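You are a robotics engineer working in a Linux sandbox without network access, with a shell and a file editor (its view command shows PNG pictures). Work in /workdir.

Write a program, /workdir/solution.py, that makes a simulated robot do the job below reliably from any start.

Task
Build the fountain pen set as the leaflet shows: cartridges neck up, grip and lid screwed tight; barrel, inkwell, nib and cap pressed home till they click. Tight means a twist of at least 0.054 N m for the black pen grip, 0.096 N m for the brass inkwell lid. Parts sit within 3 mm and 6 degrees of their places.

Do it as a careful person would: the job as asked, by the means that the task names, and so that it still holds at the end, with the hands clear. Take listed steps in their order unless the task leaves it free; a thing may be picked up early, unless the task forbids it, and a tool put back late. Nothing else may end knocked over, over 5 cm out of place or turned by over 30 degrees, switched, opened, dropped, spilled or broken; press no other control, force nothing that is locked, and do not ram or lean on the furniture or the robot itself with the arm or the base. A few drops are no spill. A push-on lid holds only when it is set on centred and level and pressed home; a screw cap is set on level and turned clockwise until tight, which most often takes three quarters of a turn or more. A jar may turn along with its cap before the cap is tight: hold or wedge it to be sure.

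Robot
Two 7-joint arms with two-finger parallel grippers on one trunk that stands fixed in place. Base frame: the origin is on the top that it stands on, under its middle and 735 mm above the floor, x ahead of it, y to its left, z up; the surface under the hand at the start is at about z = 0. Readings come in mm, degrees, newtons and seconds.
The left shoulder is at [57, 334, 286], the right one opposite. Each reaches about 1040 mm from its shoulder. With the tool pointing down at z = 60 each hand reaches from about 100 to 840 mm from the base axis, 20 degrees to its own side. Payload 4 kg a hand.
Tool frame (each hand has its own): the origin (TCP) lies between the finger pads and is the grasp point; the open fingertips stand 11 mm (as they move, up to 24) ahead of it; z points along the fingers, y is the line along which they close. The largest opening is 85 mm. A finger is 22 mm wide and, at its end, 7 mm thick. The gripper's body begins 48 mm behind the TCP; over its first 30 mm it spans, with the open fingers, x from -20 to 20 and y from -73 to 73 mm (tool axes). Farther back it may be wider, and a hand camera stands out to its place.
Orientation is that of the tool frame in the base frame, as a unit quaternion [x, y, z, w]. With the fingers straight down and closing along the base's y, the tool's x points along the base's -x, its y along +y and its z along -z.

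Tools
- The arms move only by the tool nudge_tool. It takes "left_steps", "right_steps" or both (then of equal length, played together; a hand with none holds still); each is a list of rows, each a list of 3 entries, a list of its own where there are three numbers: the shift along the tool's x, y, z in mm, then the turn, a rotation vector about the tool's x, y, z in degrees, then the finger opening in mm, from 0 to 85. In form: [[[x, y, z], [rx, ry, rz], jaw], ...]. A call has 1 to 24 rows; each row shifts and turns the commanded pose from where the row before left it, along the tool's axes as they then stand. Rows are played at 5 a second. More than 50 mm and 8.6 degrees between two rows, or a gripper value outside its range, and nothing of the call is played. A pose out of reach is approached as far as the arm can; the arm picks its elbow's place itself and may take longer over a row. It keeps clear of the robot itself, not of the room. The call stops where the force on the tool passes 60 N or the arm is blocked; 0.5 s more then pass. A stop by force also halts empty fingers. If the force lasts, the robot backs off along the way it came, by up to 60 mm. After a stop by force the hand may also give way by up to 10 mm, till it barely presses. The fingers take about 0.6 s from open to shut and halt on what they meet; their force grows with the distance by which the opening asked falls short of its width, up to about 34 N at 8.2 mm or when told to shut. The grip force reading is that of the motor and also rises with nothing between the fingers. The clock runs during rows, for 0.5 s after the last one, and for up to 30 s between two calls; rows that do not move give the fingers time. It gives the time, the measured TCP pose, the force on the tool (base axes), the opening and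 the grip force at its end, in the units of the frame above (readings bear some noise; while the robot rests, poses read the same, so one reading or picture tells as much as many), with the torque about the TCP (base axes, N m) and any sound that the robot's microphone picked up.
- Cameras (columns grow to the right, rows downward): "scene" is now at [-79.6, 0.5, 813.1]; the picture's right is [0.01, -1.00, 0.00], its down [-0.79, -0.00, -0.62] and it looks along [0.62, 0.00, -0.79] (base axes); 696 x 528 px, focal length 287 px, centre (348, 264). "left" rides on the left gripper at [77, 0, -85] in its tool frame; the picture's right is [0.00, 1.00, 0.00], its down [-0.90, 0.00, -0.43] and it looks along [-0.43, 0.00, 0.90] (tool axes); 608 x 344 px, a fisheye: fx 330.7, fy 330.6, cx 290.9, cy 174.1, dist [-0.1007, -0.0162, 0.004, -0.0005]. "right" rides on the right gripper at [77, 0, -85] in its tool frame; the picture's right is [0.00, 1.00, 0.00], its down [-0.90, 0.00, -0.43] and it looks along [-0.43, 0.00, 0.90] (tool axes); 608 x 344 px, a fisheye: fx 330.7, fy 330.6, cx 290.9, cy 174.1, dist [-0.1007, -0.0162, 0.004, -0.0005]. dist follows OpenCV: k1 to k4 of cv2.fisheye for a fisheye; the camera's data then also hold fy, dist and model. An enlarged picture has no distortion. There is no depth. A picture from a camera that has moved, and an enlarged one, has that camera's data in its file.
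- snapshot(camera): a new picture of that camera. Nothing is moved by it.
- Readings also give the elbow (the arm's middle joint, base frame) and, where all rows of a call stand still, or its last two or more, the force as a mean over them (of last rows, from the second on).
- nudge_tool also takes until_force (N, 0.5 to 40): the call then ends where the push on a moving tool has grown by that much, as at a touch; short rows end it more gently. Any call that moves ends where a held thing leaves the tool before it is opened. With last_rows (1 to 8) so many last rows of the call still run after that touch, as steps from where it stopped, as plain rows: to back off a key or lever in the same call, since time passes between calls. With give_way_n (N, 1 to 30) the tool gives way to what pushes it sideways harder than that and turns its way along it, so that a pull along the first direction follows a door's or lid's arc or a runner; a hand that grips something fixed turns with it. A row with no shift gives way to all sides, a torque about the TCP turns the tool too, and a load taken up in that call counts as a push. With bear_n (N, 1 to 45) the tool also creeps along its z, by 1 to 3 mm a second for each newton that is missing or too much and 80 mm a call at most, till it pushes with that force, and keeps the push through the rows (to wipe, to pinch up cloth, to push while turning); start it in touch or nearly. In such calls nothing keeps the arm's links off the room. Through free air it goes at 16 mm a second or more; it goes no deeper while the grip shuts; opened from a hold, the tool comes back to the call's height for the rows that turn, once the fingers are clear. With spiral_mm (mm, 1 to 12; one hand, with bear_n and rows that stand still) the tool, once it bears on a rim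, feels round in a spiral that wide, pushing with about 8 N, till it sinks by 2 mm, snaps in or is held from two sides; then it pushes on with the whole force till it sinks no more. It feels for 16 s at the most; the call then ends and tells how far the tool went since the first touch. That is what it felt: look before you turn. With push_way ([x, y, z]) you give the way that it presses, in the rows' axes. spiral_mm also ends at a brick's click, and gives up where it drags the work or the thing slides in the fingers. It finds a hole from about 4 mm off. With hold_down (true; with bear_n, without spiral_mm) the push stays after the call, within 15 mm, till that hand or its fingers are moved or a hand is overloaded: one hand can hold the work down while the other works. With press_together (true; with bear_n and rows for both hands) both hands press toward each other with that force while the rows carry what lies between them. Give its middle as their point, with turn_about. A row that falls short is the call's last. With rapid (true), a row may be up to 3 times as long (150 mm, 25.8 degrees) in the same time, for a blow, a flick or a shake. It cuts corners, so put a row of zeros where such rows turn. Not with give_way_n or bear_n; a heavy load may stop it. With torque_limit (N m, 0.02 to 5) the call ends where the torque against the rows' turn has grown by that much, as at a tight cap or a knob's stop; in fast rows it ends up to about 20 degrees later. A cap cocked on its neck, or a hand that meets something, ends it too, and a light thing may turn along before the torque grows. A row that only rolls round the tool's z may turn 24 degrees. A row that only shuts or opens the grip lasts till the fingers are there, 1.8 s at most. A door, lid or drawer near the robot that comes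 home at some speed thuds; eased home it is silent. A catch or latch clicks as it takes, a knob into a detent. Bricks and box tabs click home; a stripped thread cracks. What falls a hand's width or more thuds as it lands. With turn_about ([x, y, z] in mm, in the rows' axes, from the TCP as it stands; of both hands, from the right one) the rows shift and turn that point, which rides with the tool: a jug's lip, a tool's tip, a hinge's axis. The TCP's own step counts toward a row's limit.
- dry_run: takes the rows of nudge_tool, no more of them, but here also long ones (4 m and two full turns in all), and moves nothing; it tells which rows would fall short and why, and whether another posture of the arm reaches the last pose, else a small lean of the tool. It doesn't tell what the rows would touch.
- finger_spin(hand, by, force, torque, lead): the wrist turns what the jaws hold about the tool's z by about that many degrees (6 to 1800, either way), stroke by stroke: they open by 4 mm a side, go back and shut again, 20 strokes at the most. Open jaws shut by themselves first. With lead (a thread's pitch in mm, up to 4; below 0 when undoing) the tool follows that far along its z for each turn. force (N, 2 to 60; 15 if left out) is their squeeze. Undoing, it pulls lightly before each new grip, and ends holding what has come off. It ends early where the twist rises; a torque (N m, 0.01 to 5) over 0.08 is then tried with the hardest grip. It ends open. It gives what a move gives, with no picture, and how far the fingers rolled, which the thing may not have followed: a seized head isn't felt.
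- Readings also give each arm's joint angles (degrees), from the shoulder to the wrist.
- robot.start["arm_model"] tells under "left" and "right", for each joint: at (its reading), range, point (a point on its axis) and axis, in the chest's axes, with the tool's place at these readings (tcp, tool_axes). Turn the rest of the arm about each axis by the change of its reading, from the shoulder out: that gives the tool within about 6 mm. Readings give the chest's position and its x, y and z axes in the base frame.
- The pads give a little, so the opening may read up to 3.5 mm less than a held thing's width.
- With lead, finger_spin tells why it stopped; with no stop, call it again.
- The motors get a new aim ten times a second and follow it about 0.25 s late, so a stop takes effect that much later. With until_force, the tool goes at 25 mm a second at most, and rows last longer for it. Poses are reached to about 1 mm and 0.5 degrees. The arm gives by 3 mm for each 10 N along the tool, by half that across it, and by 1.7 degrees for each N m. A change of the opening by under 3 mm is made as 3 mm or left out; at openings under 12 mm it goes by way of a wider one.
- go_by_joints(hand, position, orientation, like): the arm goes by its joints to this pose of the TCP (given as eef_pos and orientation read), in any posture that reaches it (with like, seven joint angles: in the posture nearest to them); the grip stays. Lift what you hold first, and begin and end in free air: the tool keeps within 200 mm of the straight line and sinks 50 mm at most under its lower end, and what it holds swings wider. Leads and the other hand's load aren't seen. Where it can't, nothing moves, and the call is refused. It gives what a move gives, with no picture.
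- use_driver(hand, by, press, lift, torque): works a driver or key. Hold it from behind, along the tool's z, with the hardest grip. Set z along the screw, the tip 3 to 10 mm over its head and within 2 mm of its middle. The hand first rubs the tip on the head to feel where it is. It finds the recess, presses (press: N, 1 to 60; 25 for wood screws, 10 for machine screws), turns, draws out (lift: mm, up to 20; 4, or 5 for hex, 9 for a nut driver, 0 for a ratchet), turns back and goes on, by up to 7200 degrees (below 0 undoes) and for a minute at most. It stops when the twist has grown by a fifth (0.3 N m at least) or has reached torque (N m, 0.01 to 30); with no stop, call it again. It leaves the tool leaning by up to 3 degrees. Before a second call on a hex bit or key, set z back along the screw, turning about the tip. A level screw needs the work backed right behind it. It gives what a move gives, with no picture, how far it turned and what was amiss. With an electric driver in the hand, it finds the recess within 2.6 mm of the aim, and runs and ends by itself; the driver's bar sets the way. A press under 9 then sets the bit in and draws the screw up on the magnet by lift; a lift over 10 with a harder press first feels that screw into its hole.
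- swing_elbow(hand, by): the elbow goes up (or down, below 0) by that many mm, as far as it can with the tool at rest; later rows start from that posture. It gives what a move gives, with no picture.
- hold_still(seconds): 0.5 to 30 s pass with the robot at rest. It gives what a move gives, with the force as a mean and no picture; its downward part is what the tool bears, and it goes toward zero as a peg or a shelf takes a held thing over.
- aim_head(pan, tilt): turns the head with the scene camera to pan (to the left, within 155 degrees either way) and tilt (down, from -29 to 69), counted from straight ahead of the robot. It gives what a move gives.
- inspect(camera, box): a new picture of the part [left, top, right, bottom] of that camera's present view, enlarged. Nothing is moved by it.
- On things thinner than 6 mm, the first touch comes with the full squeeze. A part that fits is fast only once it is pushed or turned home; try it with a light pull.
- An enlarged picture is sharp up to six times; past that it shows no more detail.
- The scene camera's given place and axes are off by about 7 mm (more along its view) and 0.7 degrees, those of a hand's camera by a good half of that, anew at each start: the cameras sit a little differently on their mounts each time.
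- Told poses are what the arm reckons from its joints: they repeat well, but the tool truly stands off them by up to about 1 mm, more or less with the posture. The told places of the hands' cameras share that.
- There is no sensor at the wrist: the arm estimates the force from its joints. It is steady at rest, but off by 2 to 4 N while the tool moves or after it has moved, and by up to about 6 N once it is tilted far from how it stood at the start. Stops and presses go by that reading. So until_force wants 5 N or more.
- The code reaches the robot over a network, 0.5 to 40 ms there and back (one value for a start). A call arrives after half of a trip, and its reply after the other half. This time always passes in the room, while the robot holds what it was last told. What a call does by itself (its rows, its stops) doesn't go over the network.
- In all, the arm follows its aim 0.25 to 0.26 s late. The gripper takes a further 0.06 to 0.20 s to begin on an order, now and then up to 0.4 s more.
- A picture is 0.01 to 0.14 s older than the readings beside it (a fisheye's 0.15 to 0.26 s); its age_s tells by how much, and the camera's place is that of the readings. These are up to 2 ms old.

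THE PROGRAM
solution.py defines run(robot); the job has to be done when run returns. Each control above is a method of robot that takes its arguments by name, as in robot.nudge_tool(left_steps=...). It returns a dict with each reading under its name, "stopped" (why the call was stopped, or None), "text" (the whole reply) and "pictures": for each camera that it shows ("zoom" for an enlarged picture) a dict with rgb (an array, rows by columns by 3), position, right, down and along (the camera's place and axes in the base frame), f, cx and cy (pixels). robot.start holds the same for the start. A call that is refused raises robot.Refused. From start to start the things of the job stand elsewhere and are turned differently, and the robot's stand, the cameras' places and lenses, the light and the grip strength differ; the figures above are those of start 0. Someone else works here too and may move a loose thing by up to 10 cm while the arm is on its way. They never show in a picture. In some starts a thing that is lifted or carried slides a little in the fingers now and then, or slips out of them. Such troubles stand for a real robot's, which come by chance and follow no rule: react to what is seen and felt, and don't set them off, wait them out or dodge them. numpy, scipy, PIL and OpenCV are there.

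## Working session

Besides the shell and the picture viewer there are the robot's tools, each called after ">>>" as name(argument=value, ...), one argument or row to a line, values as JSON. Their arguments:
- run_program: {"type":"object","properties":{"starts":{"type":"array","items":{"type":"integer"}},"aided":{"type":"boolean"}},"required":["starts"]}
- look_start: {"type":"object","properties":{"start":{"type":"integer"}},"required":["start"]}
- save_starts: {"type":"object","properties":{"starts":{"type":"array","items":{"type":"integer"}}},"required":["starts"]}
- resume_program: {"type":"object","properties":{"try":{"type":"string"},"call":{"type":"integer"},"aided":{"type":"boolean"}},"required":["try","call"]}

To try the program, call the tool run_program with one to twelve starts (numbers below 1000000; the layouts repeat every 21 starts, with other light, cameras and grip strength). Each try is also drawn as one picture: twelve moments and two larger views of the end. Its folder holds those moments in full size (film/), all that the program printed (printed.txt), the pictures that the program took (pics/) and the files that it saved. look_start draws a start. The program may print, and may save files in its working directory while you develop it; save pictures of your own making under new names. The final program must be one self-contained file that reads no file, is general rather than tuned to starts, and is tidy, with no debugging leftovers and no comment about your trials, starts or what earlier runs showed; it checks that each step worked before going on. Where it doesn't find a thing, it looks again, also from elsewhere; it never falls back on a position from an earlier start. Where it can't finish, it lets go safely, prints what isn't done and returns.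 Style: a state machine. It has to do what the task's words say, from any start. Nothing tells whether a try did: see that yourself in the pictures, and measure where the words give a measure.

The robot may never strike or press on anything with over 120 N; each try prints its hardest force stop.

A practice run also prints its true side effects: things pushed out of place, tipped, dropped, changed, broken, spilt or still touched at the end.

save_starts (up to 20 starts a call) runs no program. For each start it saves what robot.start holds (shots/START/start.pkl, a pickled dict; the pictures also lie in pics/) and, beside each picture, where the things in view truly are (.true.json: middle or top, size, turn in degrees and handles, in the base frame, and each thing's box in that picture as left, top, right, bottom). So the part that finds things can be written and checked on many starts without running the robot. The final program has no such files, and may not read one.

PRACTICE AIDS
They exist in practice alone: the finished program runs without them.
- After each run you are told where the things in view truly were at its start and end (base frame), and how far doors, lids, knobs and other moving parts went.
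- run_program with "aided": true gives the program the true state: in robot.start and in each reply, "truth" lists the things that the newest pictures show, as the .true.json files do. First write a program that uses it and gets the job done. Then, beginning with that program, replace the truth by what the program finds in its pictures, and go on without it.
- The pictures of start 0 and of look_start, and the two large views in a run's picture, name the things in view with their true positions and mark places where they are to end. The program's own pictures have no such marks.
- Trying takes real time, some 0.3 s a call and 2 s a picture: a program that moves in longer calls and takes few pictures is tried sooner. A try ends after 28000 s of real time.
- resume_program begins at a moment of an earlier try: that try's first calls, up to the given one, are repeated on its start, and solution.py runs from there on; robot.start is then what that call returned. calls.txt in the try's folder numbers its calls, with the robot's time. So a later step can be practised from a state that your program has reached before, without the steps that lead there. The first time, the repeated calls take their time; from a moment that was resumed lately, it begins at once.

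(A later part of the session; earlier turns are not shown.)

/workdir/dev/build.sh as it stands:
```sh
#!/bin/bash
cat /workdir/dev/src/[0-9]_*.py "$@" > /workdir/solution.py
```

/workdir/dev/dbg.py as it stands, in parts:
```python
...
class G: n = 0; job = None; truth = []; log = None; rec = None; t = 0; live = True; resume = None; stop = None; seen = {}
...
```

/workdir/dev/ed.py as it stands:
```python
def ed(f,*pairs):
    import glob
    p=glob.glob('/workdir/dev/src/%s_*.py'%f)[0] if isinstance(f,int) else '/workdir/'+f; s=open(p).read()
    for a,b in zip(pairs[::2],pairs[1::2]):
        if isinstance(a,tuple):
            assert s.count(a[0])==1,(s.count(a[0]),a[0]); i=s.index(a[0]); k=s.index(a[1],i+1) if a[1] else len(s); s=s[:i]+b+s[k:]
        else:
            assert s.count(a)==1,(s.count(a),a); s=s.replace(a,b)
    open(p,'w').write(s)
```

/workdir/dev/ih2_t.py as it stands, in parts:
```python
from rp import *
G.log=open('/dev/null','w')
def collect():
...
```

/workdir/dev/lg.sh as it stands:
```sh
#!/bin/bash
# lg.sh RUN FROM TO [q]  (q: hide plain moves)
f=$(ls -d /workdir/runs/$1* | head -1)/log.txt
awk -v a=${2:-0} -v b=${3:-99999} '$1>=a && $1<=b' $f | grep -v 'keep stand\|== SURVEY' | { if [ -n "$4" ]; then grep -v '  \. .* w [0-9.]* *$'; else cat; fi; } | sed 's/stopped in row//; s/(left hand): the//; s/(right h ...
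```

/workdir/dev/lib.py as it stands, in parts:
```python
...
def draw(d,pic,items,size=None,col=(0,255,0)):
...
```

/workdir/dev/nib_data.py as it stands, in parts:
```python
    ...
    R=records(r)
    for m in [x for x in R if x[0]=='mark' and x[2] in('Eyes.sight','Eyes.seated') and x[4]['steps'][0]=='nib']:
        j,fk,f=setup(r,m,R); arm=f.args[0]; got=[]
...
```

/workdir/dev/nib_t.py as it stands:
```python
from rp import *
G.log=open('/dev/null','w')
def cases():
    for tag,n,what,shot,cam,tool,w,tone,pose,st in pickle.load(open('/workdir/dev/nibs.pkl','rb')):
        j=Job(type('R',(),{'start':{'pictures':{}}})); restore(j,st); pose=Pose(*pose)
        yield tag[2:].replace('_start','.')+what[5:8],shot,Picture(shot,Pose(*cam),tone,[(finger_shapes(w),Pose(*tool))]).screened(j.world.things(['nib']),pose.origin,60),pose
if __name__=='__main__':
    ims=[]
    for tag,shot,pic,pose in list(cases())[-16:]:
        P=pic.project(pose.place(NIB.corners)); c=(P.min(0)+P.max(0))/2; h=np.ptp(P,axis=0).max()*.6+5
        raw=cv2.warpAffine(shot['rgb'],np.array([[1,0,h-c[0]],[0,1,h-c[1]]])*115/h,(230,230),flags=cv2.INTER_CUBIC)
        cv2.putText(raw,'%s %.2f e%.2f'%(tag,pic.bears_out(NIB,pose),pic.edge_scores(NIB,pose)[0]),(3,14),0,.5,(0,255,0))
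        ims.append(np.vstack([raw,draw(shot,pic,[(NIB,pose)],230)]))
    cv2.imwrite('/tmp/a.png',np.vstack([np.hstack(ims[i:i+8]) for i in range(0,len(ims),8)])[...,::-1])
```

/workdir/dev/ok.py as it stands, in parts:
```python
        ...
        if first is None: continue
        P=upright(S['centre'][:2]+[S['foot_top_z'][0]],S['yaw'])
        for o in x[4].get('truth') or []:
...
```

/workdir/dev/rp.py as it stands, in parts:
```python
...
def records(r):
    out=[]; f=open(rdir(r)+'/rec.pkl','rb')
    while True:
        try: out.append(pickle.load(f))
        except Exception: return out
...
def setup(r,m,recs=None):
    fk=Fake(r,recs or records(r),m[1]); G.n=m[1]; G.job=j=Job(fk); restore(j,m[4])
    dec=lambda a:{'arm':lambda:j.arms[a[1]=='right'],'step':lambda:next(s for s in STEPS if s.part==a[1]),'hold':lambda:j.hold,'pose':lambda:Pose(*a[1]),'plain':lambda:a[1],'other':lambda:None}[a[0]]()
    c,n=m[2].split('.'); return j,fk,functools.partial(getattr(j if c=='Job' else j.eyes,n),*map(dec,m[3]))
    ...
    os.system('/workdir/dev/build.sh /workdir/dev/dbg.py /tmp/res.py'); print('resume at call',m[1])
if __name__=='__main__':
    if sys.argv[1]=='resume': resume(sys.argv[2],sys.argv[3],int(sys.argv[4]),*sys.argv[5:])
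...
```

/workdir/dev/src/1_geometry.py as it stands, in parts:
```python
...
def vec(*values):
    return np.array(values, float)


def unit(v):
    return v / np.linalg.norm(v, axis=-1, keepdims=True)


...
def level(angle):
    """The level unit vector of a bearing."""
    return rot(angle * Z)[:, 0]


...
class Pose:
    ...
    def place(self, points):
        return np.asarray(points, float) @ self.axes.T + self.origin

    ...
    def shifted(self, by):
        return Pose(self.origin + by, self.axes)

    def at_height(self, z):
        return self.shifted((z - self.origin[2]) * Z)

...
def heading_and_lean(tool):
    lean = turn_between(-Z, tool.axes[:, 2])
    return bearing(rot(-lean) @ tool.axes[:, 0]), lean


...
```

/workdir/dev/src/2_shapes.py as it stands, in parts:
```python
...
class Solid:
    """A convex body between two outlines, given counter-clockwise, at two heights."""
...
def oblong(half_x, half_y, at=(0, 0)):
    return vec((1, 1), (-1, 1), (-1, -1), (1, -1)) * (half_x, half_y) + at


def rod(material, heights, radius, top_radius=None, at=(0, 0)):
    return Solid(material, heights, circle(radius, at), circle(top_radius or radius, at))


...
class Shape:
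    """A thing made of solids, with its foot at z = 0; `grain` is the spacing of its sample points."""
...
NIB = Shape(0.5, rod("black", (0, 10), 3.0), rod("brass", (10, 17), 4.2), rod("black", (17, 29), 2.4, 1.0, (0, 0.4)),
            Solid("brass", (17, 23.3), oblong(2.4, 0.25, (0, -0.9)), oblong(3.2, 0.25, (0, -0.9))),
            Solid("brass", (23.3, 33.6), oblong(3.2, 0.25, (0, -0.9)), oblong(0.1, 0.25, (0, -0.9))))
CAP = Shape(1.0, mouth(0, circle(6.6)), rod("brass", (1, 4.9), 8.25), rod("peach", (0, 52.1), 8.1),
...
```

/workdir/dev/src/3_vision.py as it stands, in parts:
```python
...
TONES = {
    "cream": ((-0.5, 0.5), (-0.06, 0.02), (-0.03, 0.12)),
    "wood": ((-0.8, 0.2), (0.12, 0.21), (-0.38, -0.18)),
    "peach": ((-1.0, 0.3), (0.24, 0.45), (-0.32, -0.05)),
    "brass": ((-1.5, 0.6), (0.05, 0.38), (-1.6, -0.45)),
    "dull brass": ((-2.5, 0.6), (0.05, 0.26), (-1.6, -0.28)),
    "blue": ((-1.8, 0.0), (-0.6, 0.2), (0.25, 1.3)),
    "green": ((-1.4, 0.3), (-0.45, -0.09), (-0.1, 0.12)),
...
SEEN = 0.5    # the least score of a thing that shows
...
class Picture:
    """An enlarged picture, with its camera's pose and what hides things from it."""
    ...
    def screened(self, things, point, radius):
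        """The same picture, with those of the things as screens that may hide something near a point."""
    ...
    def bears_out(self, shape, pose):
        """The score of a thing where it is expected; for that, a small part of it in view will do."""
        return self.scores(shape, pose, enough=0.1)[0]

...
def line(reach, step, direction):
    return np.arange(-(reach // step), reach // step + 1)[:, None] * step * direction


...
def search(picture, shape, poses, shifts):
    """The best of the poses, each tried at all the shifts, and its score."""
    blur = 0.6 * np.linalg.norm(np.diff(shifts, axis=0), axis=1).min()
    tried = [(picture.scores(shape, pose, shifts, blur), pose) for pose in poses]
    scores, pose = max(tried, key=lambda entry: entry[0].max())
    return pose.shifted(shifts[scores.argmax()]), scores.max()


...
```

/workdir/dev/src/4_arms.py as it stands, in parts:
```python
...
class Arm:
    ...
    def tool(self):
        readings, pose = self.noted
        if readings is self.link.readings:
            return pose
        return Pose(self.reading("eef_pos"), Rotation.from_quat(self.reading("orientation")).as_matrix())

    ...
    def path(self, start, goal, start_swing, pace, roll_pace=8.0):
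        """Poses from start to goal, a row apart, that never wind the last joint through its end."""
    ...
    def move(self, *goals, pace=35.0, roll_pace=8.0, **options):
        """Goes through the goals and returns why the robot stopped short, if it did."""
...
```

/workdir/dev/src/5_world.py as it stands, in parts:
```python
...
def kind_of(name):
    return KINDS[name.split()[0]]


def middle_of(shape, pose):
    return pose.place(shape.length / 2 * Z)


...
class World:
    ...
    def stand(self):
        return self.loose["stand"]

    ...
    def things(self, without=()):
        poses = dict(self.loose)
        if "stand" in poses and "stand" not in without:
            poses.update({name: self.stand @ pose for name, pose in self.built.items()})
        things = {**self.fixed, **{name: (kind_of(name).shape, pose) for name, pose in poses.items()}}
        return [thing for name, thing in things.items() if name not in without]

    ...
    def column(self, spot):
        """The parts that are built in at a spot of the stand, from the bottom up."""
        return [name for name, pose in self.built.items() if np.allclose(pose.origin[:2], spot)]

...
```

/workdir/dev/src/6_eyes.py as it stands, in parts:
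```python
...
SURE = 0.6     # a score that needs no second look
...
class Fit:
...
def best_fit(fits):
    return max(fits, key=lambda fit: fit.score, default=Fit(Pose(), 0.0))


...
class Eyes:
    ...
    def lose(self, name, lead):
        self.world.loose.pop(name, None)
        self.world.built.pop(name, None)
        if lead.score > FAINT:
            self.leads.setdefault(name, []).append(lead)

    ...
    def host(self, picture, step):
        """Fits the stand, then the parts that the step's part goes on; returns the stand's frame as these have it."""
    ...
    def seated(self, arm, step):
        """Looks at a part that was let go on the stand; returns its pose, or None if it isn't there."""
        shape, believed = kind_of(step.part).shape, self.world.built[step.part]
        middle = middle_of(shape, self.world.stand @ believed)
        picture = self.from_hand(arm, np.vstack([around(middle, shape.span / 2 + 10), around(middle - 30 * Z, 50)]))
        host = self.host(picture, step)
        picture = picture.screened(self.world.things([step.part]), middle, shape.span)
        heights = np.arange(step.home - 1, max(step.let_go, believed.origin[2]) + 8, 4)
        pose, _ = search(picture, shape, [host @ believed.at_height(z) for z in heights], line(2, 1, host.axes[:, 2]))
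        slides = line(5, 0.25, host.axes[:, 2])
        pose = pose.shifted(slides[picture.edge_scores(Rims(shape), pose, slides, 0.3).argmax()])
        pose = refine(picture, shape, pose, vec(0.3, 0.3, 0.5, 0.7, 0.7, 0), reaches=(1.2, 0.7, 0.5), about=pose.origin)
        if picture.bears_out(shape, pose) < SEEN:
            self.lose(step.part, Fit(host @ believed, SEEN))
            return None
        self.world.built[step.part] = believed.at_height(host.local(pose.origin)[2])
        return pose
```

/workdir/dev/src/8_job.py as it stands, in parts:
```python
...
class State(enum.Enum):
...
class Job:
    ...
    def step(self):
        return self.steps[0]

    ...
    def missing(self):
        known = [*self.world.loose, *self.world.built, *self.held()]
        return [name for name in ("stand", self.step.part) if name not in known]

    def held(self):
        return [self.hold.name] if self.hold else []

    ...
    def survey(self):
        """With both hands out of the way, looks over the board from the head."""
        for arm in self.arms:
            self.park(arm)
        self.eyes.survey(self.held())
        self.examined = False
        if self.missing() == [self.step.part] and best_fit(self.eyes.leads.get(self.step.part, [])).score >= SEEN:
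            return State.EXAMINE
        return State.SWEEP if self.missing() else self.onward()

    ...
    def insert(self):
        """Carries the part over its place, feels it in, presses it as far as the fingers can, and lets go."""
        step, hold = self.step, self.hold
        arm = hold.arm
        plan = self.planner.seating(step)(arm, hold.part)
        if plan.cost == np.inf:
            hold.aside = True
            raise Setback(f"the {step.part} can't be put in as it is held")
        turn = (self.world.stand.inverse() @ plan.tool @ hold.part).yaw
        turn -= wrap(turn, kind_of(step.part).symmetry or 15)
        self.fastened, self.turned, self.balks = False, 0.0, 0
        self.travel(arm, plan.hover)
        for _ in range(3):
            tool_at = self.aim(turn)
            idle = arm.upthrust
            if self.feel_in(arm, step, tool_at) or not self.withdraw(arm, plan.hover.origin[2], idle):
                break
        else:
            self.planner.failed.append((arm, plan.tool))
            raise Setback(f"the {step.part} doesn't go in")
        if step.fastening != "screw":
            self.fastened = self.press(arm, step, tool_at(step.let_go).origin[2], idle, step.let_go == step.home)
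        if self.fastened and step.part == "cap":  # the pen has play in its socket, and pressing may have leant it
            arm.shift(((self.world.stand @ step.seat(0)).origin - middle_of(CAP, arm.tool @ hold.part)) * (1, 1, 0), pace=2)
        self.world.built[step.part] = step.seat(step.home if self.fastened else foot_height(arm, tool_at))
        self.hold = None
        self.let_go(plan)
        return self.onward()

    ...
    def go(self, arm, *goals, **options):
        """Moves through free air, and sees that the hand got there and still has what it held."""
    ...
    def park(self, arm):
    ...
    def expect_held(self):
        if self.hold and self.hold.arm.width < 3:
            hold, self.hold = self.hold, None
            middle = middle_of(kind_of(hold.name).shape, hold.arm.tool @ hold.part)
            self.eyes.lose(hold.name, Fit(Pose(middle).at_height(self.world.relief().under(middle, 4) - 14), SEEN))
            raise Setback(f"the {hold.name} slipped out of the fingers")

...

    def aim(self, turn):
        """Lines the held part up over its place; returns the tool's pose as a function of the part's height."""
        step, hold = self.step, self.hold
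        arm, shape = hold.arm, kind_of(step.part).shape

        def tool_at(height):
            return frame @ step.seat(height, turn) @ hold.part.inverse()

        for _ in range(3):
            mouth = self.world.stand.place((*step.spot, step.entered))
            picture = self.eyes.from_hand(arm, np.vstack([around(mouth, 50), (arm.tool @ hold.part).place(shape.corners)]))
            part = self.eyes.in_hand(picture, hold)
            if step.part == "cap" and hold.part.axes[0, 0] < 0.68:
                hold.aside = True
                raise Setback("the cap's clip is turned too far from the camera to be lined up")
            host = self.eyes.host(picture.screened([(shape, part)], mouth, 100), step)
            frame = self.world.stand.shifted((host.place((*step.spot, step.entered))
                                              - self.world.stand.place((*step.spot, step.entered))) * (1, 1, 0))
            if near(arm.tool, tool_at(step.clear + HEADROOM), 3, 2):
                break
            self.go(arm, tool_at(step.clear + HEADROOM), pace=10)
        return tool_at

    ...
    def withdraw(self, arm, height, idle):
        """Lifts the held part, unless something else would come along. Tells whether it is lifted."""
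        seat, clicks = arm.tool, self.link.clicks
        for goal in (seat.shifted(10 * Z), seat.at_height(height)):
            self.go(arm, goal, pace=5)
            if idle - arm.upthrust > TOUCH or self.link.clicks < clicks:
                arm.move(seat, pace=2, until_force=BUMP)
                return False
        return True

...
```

View /tmp/a.png

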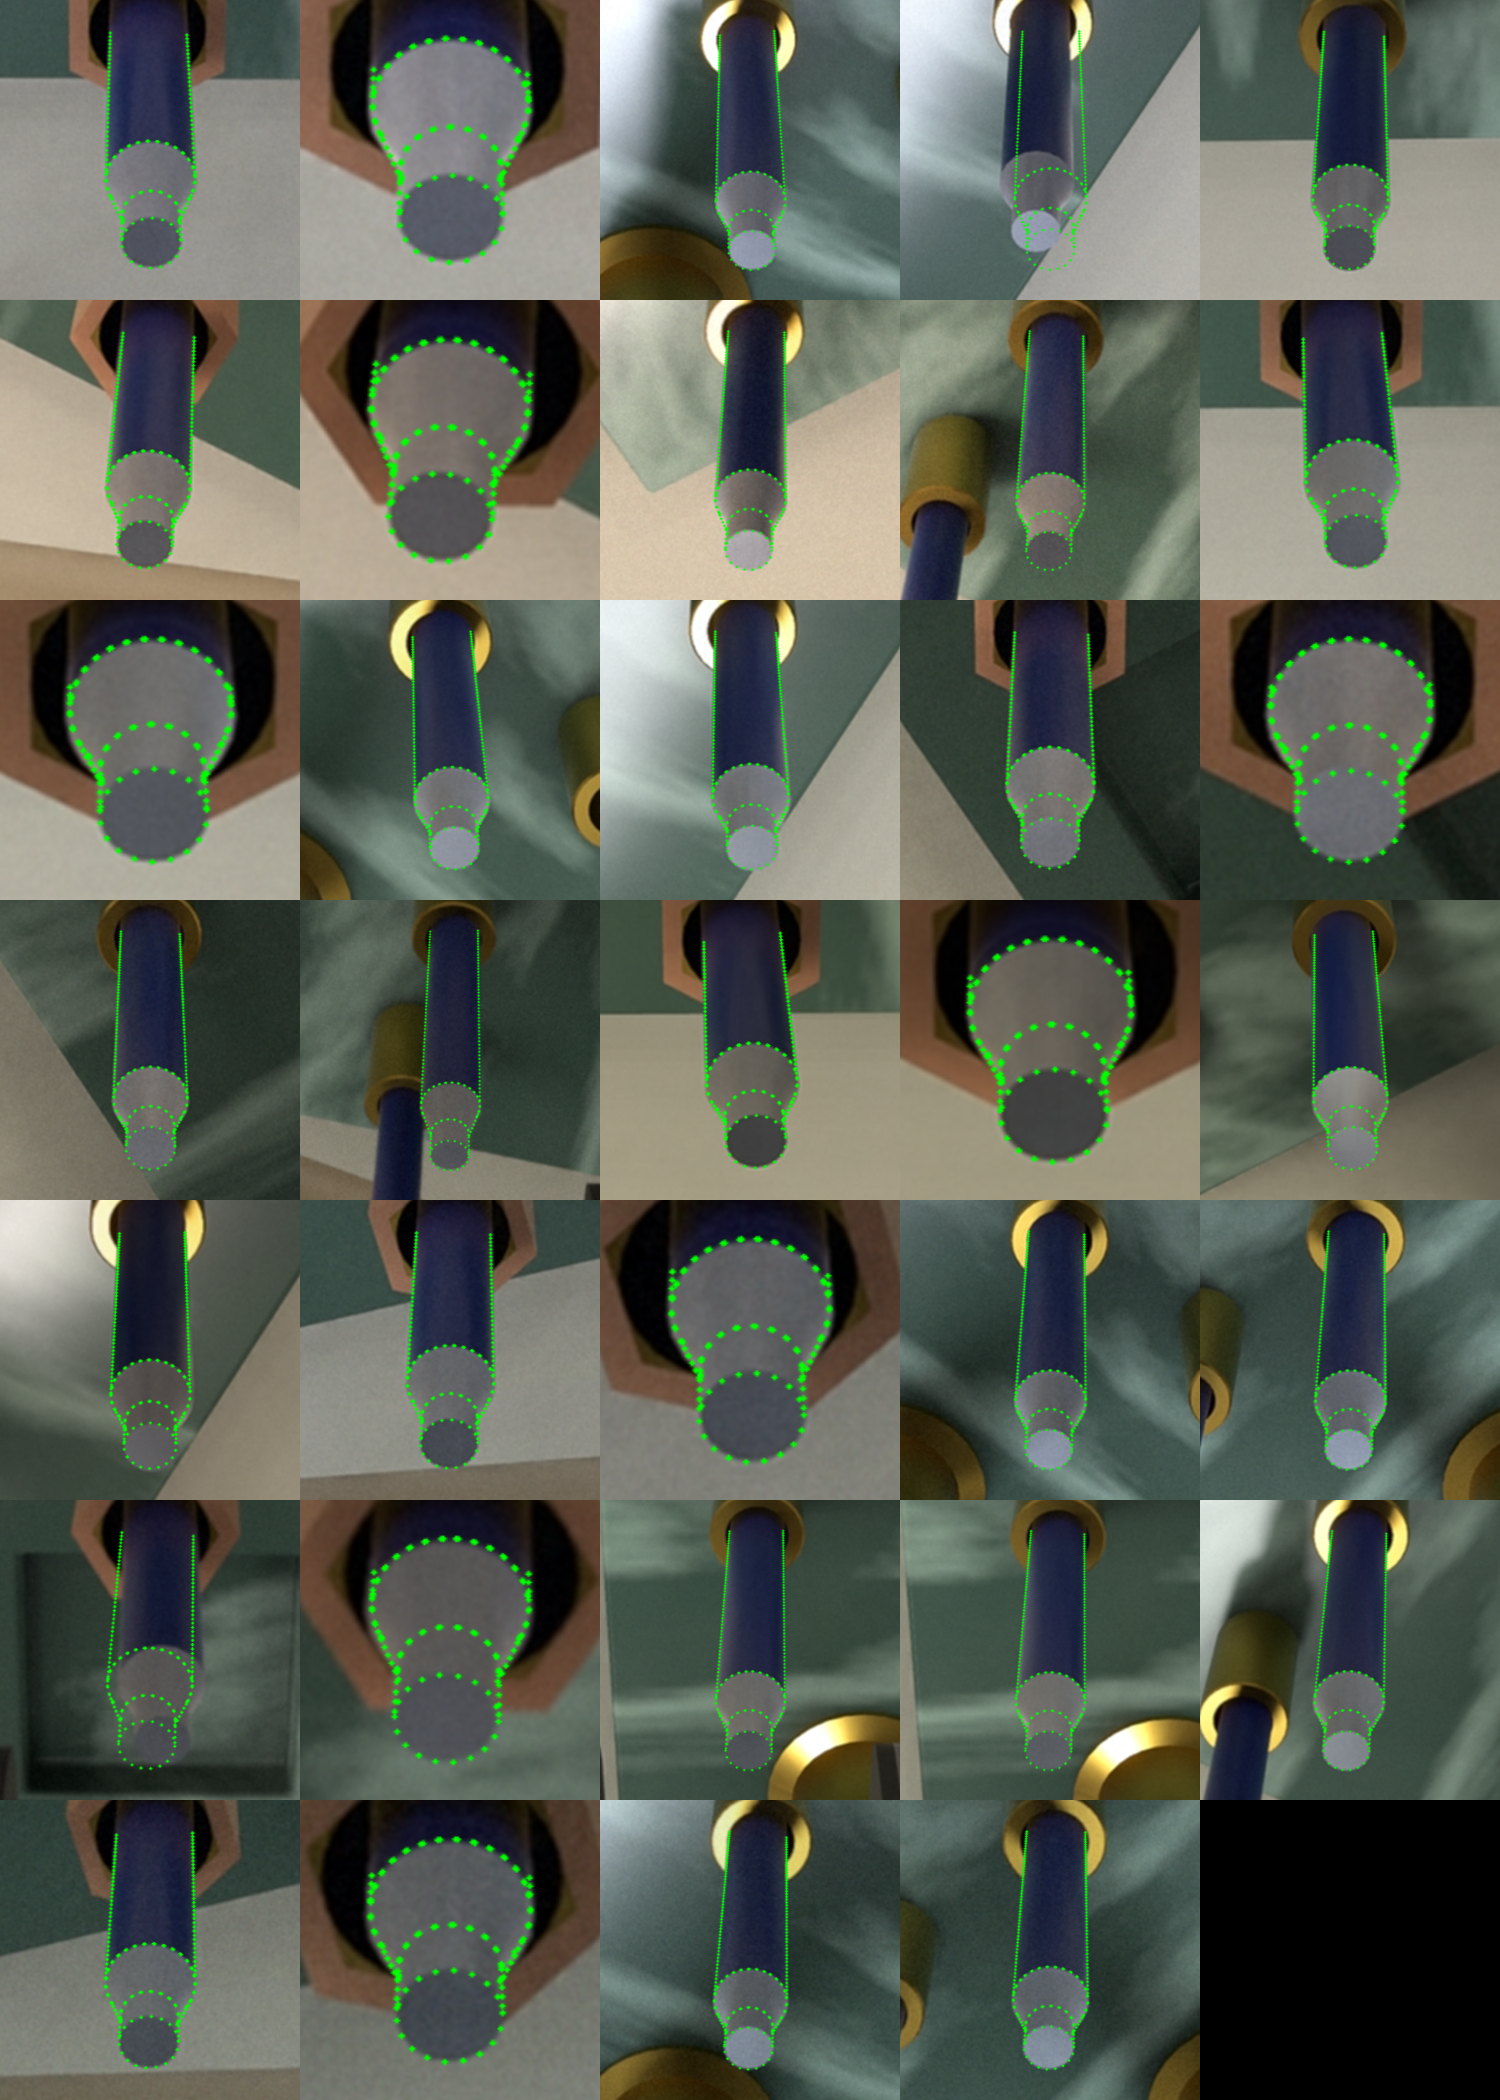

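```bash
cd /workdir/dev; cat > seat2_t.py <<'EOF'
"""cached seated cases: collect, or run [parts]"""
from rp import *
G.log=open('/dev/null','w')
def T(name,pose):
    k=name.split()[0]; c=[o for o in G.truth if o['name'].split()[-1]==k]; m=middle_of(kind_of(name).shape,pose); return min(c,key=lambda o:np.linalg.norm(m-o['centre']))
def cases(runs,parts):
    for r in runs:
        R=records(r)
        for m in [x for x in R if x[0]=='mark' and x[2]=='Eyes.seated' and any(x[3][1][1].startswith(p) for p in parts)]:
            j,fk,f=setup(r,m,R); st=f.args[1]; b=j.world.stand@j.world.built[st.part]
            try: p=f()
            except Setback as e: p=None
            d=fk.shots[-1]; a=f.args[0]; pic=Picture(d,a.tool@j.eyes.mounts[a.name],j.eyes.tones[a.name]); q=p or b
            yield r[-2:]+':%d'%m[1],j,st,p,q,d,pic.screened(j.world.things([st.part]),q.origin,100),T(st.part,b)
RUNS=['044_start%d'%k for k in (21,22,24,25,27,28,30,40)]
if __name__=='__main__':
    rows={}; ims=[]
    for tag,j,st,p,q,d,pic,o in cases(RUNS,sys.argv[1:] or ['']):
        tz=o['foot_top_z'][0]-9
        rows.setdefault((st.part[:9]+('1' if st.part[-1]=='1' else ''),bool(tz>st.home+2)),[]).append('%s(%.2f)'%('NONE' if p is None else '%.1f'%(j.world.built[st.part].origin[2]-tz),G.score))
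        im=draw(d,pic,[(kind_of(st.part).shape,q)],300); cv2.putText(im,tag,(3,14),0,.5,(255,0,0)); ims.append(im)
    for k,v in rows.items(): print(k,*v)
    ims=ims[:20]; ims+=[ims[0]*0]*(-len(ims)%5); cv2.imwrite('/tmp/a.png',np.vstack([np.hstack(ims[i:i+5]) for i in range(0,len(ims),5)])[...,::-1])
EOF
python seat2_t.py cap
```

```text
('cap', False) -2.4(0.64) -3.3(0.68) NONE(0.21) -2.2(0.71) 0.4(0.67) -3.7(0.65) -3.2(0.71) -3.1(0.70) -2.9(0.73) -2.5(0.61)
```

View /tmp/a.png

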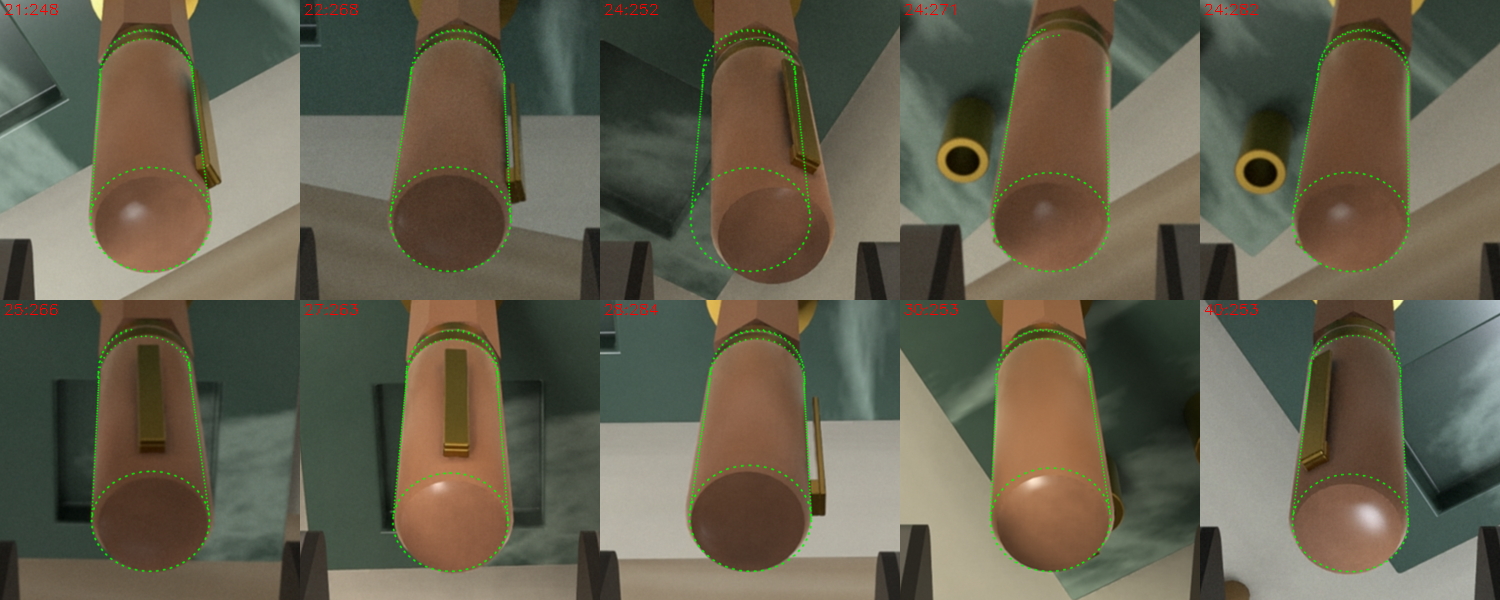

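```bash
cd /workdir/dev; python - <<'EOF'
from ed import ed
ed(2,'''rod("peach", (52.1, 54), 8.1, 0.1))''','''rod("peach", (52.1, 54), 7.7, 0.1))''',
 '''rod("peach", (0, 52.1), 8.1),''','''rod("peach", (0, 52.1), 8.1, 7.9),''')
ed(6,'''        under = [name for name in self.world.column(step.spot) if name != step.part][-2:]
''','''        under = [name for name in self.world.column(step.spot) if name != step.part]
        under = under if step.part in self.world.built else under[-2:]
''',
'''        pose, _ = search(picture, shape, [host @ believed.at_height(z) for z in heights], line(2, 1, host.axes[:, 2]))
''','''        sideways = unit(np.cross(Z, middle - picture.camera.origin))
        shifts = (line(2, 1, host.axes[:, 2])[:, None] + line(3, 0.75, sideways)).reshape(-1, 3)
        pose, _ = search(picture, shape, [host @ believed.at_height(z) for z in heights], shifts)
''',
'''vec(0.3, 0.3, 0.5, 0.7, 0.7, 0), reaches=(1.2, 0.7, 0.5), about=pose.origin)''','''vec(0.4, 0.4, 0.5, 1, 1, 0), reaches=(1.2, 0.7, 0.5), about=pose.origin)''')
EOF
time python seat2_t.py
```

```text
('barrel', False) 1.2(0.77) 0.1(0.79) -1.1(0.80) -0.0(0.77) 0.1(0.80) 0.9(0.80) 1.0(0.79) 0.5(0.80)
('cartridge1', True) -1.1(0.81) -0.7(0.77) 1.3(0.82) 0.6(0.70) 0.2(0.74) 0.2(0.77) -0.1(0.78) 0.3(0.79)
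('cartridge1', False) -0.7(0.80) -0.0(0.76) -0.7(0.78) -0.3(0.72) 0.2(0.70) 0.2(0.76) 0.2(0.74) -0.5(0.76)
('grip', True) 0.1(0.78) -0.5(0.79) -3.2(0.81) -0.2(0.80) 0.8(0.83) 0.2(0.78) -0.1(0.80) 1.4(0.78)
('grip', False) -0.1(0.79) 0.1(0.79) 0.3(0.70) 0.6(0.70) -0.1(0.82) -0.1(0.83) -0.9(0.84) -0.5(0.83) -0.3(0.84) -0.3(0.83) 0.0(0.74) 0.5(0.73) -0.7(0.75) -0.6(0.77) -0.6(0.79) 1.8(0.78)
('nib', False) 0.2(0.64) 0.1(0.64) -1.4(0.53) -0.5(0.66) 0.0(0.63) -1.0(0.64) -0.1(0.64) -5.2(0.60) 0.2(0.64)
('cap', False) -2.2(0.66) -2.6(0.71) -1.0(0.67) 1.4(0.68) 1.4(0.68) -4.1(0.70) 0.1(0.69) -2.4(0.74) -2.8(0.74) 0.6(0.61)
('inkwell', False) -0.1(0.84) -0.3(0.84) -0.5(0.83) -0.3(0.81) -0.4(0.83) -0.4(0.86) -0.4(0.85) -0.6(0.86)
('lid', True) -0.5(0.79) 0.8(0.75) -0.6(0.79) 0.4(0.76) -0.0(0.79) -0.7(0.78) 0.9(0.75) -0.1(0.77)
('lid', False) 1.0(0.73) 0.7(0.74) 0.1(0.69) -0.9(0.75) 0.4(0.71) 0.5(0.71) 0.4(0.77) -0.8(0.78) -0.4(0.76) -0.9(0.77) 0.1(0.78)
('cartridge', False) 0.0(0.82) -1.5(0.79) 1.6(0.80) 1.3(0.79) 0.5(0.84) 0.2(0.83) 1.7(0.80) 1.4(0.80) 0.1(0.85) -0.6(0.73) 0.5(0.79) 0.9(0.77) -2.7(0.77) -1.7(0.80) -0.1(0.81) -4.0(0.80) 0.8(0.80) 0.3(0.81)
real	1m56.558s
user	2m39.277s
sys	0m5.227s
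```

```bash
cd /workdir/dev; grep -n "sideways\|under = " src/6_eyes.py; grep -n "^CAP = " -A2 src/2_shapes.py; ./lg.sh 044_start27 168 182; python - <<'EOF'
from nib_t import *
import nib_t
C=list(cases())
TONES['nib']=((-3.5,0.6),(-0.05,0.38),(-1.6,0.1))
def mk(m,feed='black'): return Shape(0.5, rod("black", (0, 10), 3.0), rod("brass", (10, 17), 4.2), rod(feed, (17, 29), 2.4, 1.0, (0, 0.4)),
            Solid(m, (17, 23.3), oblong(2.4, 0.25, (0, -0.9)), oblong(3.2, 0.25, (0, -0.9))),
            Solid(m, (23.3, 33.6), oblong(3.2, 0.25, (0, -0.9)), oblong(0.1, 0.25, (0, -0.9))))
for nm,sh in (('now',NIB),('dull',mk('dull brass')),('any',mk('nib','nib'))):
    s=np.array([pic.bears_out(sh,pose) for tag,shot,pic,pose in C])
    off=np.array([pic.bears_out(sh,pose.shifted(12*pic.camera.axes[:,0])) for tag,shot,pic,pose in C])
    print(nm,len(s),'true',np.sort(s)[:8],'mean %.2f'%s.mean(),'off',np.sort(off)[-4:])
EOF
```

```text
344:        under = [name for name in self.world.column(step.spot) if name != step.part]
345:        under = under if step.part in self.world.built else under[-2:]
372:        sideways = unit(np.cross(Z, middle - picture.camera.origin))
373:        shifts = (line(2, 1, host.axes[:, 2])[:, None] + line(3, 0.75, sideways)).reshape(-1, 3)
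163:CAP = Shape(1.0, mouth(0, circle(6.6)), rod("brass", (1, 4.9), 8.25), rod("peach", (0, 52.1), 8.1, 7.9),
164-            rod("peach", (52.1, 54), 7.7, 0.1))
165-CLIP = Shape(0.6, Solid("dull brass", (14.5, 48), oblong(0.45, 1.6, (9.7, 0))))
 168 300 == PICK nib
 168 300 plan pick right at [374.1 230.3 49.2] swing -60 lean 0 cost 1.7 open 24
 169 306 r 24 [352.7 62.8 125.3] F [ 0.2 -0.6 -1.9] w 24.1 
 170 309 r 5 [374.3 230. 90.4] F [ 0.7 -1.2 -0.9] w 24.1 
 172 310 keep nib 0.58 [376.4 229.7 13. ] err [ 1.4 -0.3 -0. ] tilt 0/0 yaw -89.7/-90.0
 172 310 plan pick right at [376.4 229.7 49.2] swing -60 lean 0 cost 1.4 open 24
 173 313 r 9 {'uf': 12.0} [374.7 230.9 48.7] F [-0.2 0.2 1.6] w 24.1 
 174 314 r 3 [374.7 230.8 48.7] F [-1. 1.4 0.6] w 8.4 
 175 315 r 2 [374.7 230.7 59.7] F [ 0.7 1.4 -5.7] w 8.4 
 176 317 r 6 {'uf': 12.0} [375. 230.9 48.4] F [-0.4 1.4 0.1] w 8.4 
 176 317 !! SETBACK the nib is stuck
 176 317 == RECOVER nib
 177 318 r 3 [375. 230.9 48.3] F [-0.5 1.8 -0.6] w 16.1 
 178 321 r 3 {'uf': 25} [374.8 231.2 93.2] F [ 0.7 0.4 -2.9] w 16.1 
 179 327 r 24 [ 270.4 -570.2 269.1] F [ 0.5 -0.5 0.1] w 16.1 
 180 328 r 5 [ 248.4 -738. 305.6] F [ 0.4 0.2 -0.8] w 16.1 
 182 328 == PICK nib
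 182 328 plan pick right at [376.4 229.7 49.2] swing -60 lean 0 cost 1.7 open 24
now 45 true [0.1 0.1 0.1 0.2 0.2 0.4 0.5 0.5] mean 0.55 off [0.  0.1 0.1 0.1]
dull 45 true [0.  0.  0.1 0.1 0.2 0.5 0.6 0.6] mean 0.58 off [0.1 0.2 0.2 0.2]
any 45 true [0.1 0.3 0.3 0.3 0.4 0.6 0.7 0.7] mean 0.71 off [0.3 0.3 0.3 0.3]
```

```bash
cd /workdir/dev; python - <<'EOF'
from nib_t import *
C=list(cases()); np.set_printoptions(precision=2)
TONES['nib']=((-3.5,0.6),(0.0,0.38),(-1.6,0.0))
def mk(m,feed='black',stem='black'): return Shape(0.5, rod(stem, (0, 10), 3.0), rod("brass", (10, 17), 4.2), rod(feed, (17, 29), 2.4, 1.0, (0, 0.4)),
            Solid(m, (17, 23.3), oblong(2.4, 0.25, (0, -0.9)), oblong(3.2, 0.25, (0, -0.9))),
            Solid(m, (23.3, 33.6), oblong(3.2, 0.25, (0, -0.9)), oblong(0.1, 0.25, (0, -0.9))))
for nm,sh in (('now',NIB),('blade',mk('nib')),('any',mk('nib','nib'))):
    s=np.array([pic.bears_out(sh,pose) for tag,shot,pic,pose in C])
    off=np.array([pic.bears_out(sh,pose.shifted(k*12*pic.camera.axes[:,0])) for tag,shot,pic,pose in C for k in (1,-1)])
    print(nm,len(s),'true',np.sort(s)[:12],'mean %.2f'%s.mean(),'off',np.sort(off)[-4:])
print([C[i][0] for i in np.argsort(s)[:7]])
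EOF
python - <<'EOF'
import glob,re,numpy as np
# force after the first 10 mm of lifting in PICK vs before
import pickle,sys
sys.path.insert(0,'/workdir/dev')
from rp import *
d=[];lag=[]
for r in sorted(glob.glob('/workdir/runs/04[1-4]*')):
    R=records(r); calls={x[1]:x for x in R if x[0]=='call'}
    for m in [x for x in R if x[0]=='mark' and x[2]=='Job.pick']:
        for n in range(m[1]+1,m[1]+16):
            c=calls.get(n)
            if not c or c[2]!='nudge_tool': continue
            h='left' if 'left_steps' in c[3] else 'right'; rows=c[3][h+'_steps']
            if len(rows)==3 and rows[0][2]==0 and not any(rows[0][0]):
                if n+2 not in calls or calls[n+2][2]!='nudge_tool': break
                F=[calls[k][4][h+'_force'][2] for k in (n-1,n,n+1,n+2)]; z=[calls[k][4][h+'_eef_pos'][2] for k in (n,n+1)]
                d.append((F[0]-F[2],F[0]-F[3],10-(z[1]-z[0]),m[4]['steps'][0],r[-8:],n)); break
A=np.array([x[:3] for x in d]); print(len(A),A.mean(0),A.std(0),A.max(0))
for x in sorted(d,key=lambda x:-max(x[:2]))[:10]: print(np.array(x[:3]),x[3:])
EOF
```

```text
now 45 true [0.06 0.06 0.13 0.16 0.2  0.43 0.53 0.53 0.54 0.55 0.56 0.57] mean 0.55 off [0.11 0.12 0.14 0.14]
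blade 45 true [0.04 0.16 0.21 0.3  0.31 0.53 0.59 0.61 0.62 0.63 0.65 0.66] mean 0.65 off [0.17 0.17 0.17 0.18]
any 45 true [0.08 0.24 0.28 0.29 0.3  0.57 0.6  0.68 0.68 0.69 0.7  0.72] mean 0.70 off [0.28 0.29 0.29 0.29]
['8.6sea', '8.6sea', '8.6sea', '8.6sea', '8.6sea', '1.14sig', '4.27sea']
130 [1.4 1.3 0.2] [1.4 1.8 1.9] [ 7.3  5.4 14.9]
[ 7.3  1.5 -1. ] ('nib', '_start27', 174)
[5.  5.4 0.2] ('inkwell', '_start22', 279)
[5.1 3.9 0.4] ('lid', '_start27', 308)
[5.1 3.9 0.4] ('lid', '_start27', 308)
[3.2 4.6 0.1] ('nib', '_start21', 188)
[4.5 2.1 0.1] ('cap', '_start40', 221)
[ 1.9  4.1 -0.4] ('inkwell', '_start12', 327)
[ 2.4  4.1 -0.2] ('cartridge 2', '_start21', 367)
[2.1 4.  0.3] ('cartridge 2', '_start40', 376)
[ 2.5  3.8 -0.4] ('barrel', '_start40', 28)
```

```bash
cd /workdir/dev; python - <<'EOF'
from ed import ed
ed(2,'''Solid("brass", (17, 23.3)''','''Solid("blade", (17, 23.3)''','''Solid("brass", (23.3, 33.6)''','''Solid("blade", (23.3, 33.6)''')
ed(3,'''    "blue": ((-1.8''','''    "blade": ((-3.5, 0.6), (0.0, 0.38), (-1.6, 0.0)),
    "blue": ((-1.8''')
ed(6,'''self.lose(step.part, Fit(host @ believed, SEEN))''','''self.lose(step.part, Fit(host @ believed, SURE))''')
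ed(8,'''    def held(self):
''','''    def has_lead(self, least):
        """Tells whether the step's part alone is missing, and there is a lead to it with at least this score."""
        return self.missing() == [self.step.part] and best_fit(self.eyes.leads.get(self.step.part, [])).score >= least

    def held(self):
''',
'''        if self.missing() == [self.step.part] and best_fit(self.eyes.leads.get(self.step.part, [])).score >= SEEN:
''','''        if self.has_lead(SEEN):
''',
'''                self.park(arm)
        return State.SURVEY

    def finish''','''                self.park(arm)
        return State.EXAMINE if self.has_lead(SURE) else State.SURVEY

    def finish''',
'''        for _ in range(3):
            tool_at = self.aim(turn)
''','''        for nearer in (0, 1.5, -1.5):  # the camera is least sure of the distance
            tool_at = self.aim(turn, nearer * level(heading_and_lean(arm.tool)[0]))
''',
'''    def aim(self, turn):
        """Lines the held part up over its place; returns''','''    def aim(self, turn, offset):
        """Lines the held part up over its place, with an offset; returns''',
'''            frame = self.world.stand.shifted((host.place((*step.spot, step.entered))
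                                              - self.world.stand.place((*step.spot, step.entered))) * (1, 1, 0))
''','''            sway = host.place((*step.spot, step.entered)) - self.world.stand.place((*step.spot, step.entered))
            frame = self.world.stand.shifted(sway * (1, 1, 0) + offset)
''',
'''            self.go(arm, goal, pace=5)
            if idle''','''            arm.move(goal, pace=5)
            self.expect_held()
            if idle''')
EOF
cat sight_t.py | head -30; cat build.sh
```

```text
from rp import *
G.log=open('/dev/null','w')
def cases(*names):
    for tag,n,name,shot,cam,tool,w,tone,st,o in pickle.load(open('/workdir/dev/sights.pkl','rb')):
        if names and name.split()[0] not in names: continue
        j=Job(type('R',(),{'start':{'pictures':{}}})); restore(j,st); G.truth=[o]
        yield tag,n,name,shot,Picture(shot,Pose(*cam),tone,[(finger_shapes(w),Pose(*tool))]),j,o
if __name__=='__main__':
  for tag,n,name,shot,pic,j,o in cases(*sys.argv[1:]):
    pose=j.world.loose[name]; shape=kind_of(name).shape
    if np.linalg.norm(middle_of(shape,pose)-o['centre'])>12: continue
    a=j.eyes.match(name,[pic],[pose],12); b=j.eyes.match(name,[pic],[pose@Pose(shape.length*Z,rot(180*X))],12)
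    ex=''
    if name=='lid':
        fl=a if a.pose.tilt>90 else b; ring=Shape(1.0,mouth(0,circle(13.5)))
        pts,nn=pic.outline(ring,fl.pose); u=pic.project(fl.pose.place(pts)); s=pic.scale(fl.pose.origin)
        st=np.linalg.norm((sample(pic.tones,u+.5*s*nn)-sample(pic.tones,u-.5*s*nn))*EDGE_WEIGHTS,axis=-1)
        ex='ring %.2f %.2f step med %.2f mean %.2f'%(pic.edge_scores(ring,fl.pose)[0],pic.edge_scores(ring,fl.pose,blur=.2)[0],np.median(st),st.mean())
    print(tag,n,name,'true tilt',o['tilt'],'| %.2f t%.0f | flipped %.2f t%.0f'%(a.score,a.pose.tilt,b.score,b.pose.tilt),ex)
#!/bin/bash
cat /workdir/dev/src/[0-9]_*.py "$@" > /workdir/solution.py
```

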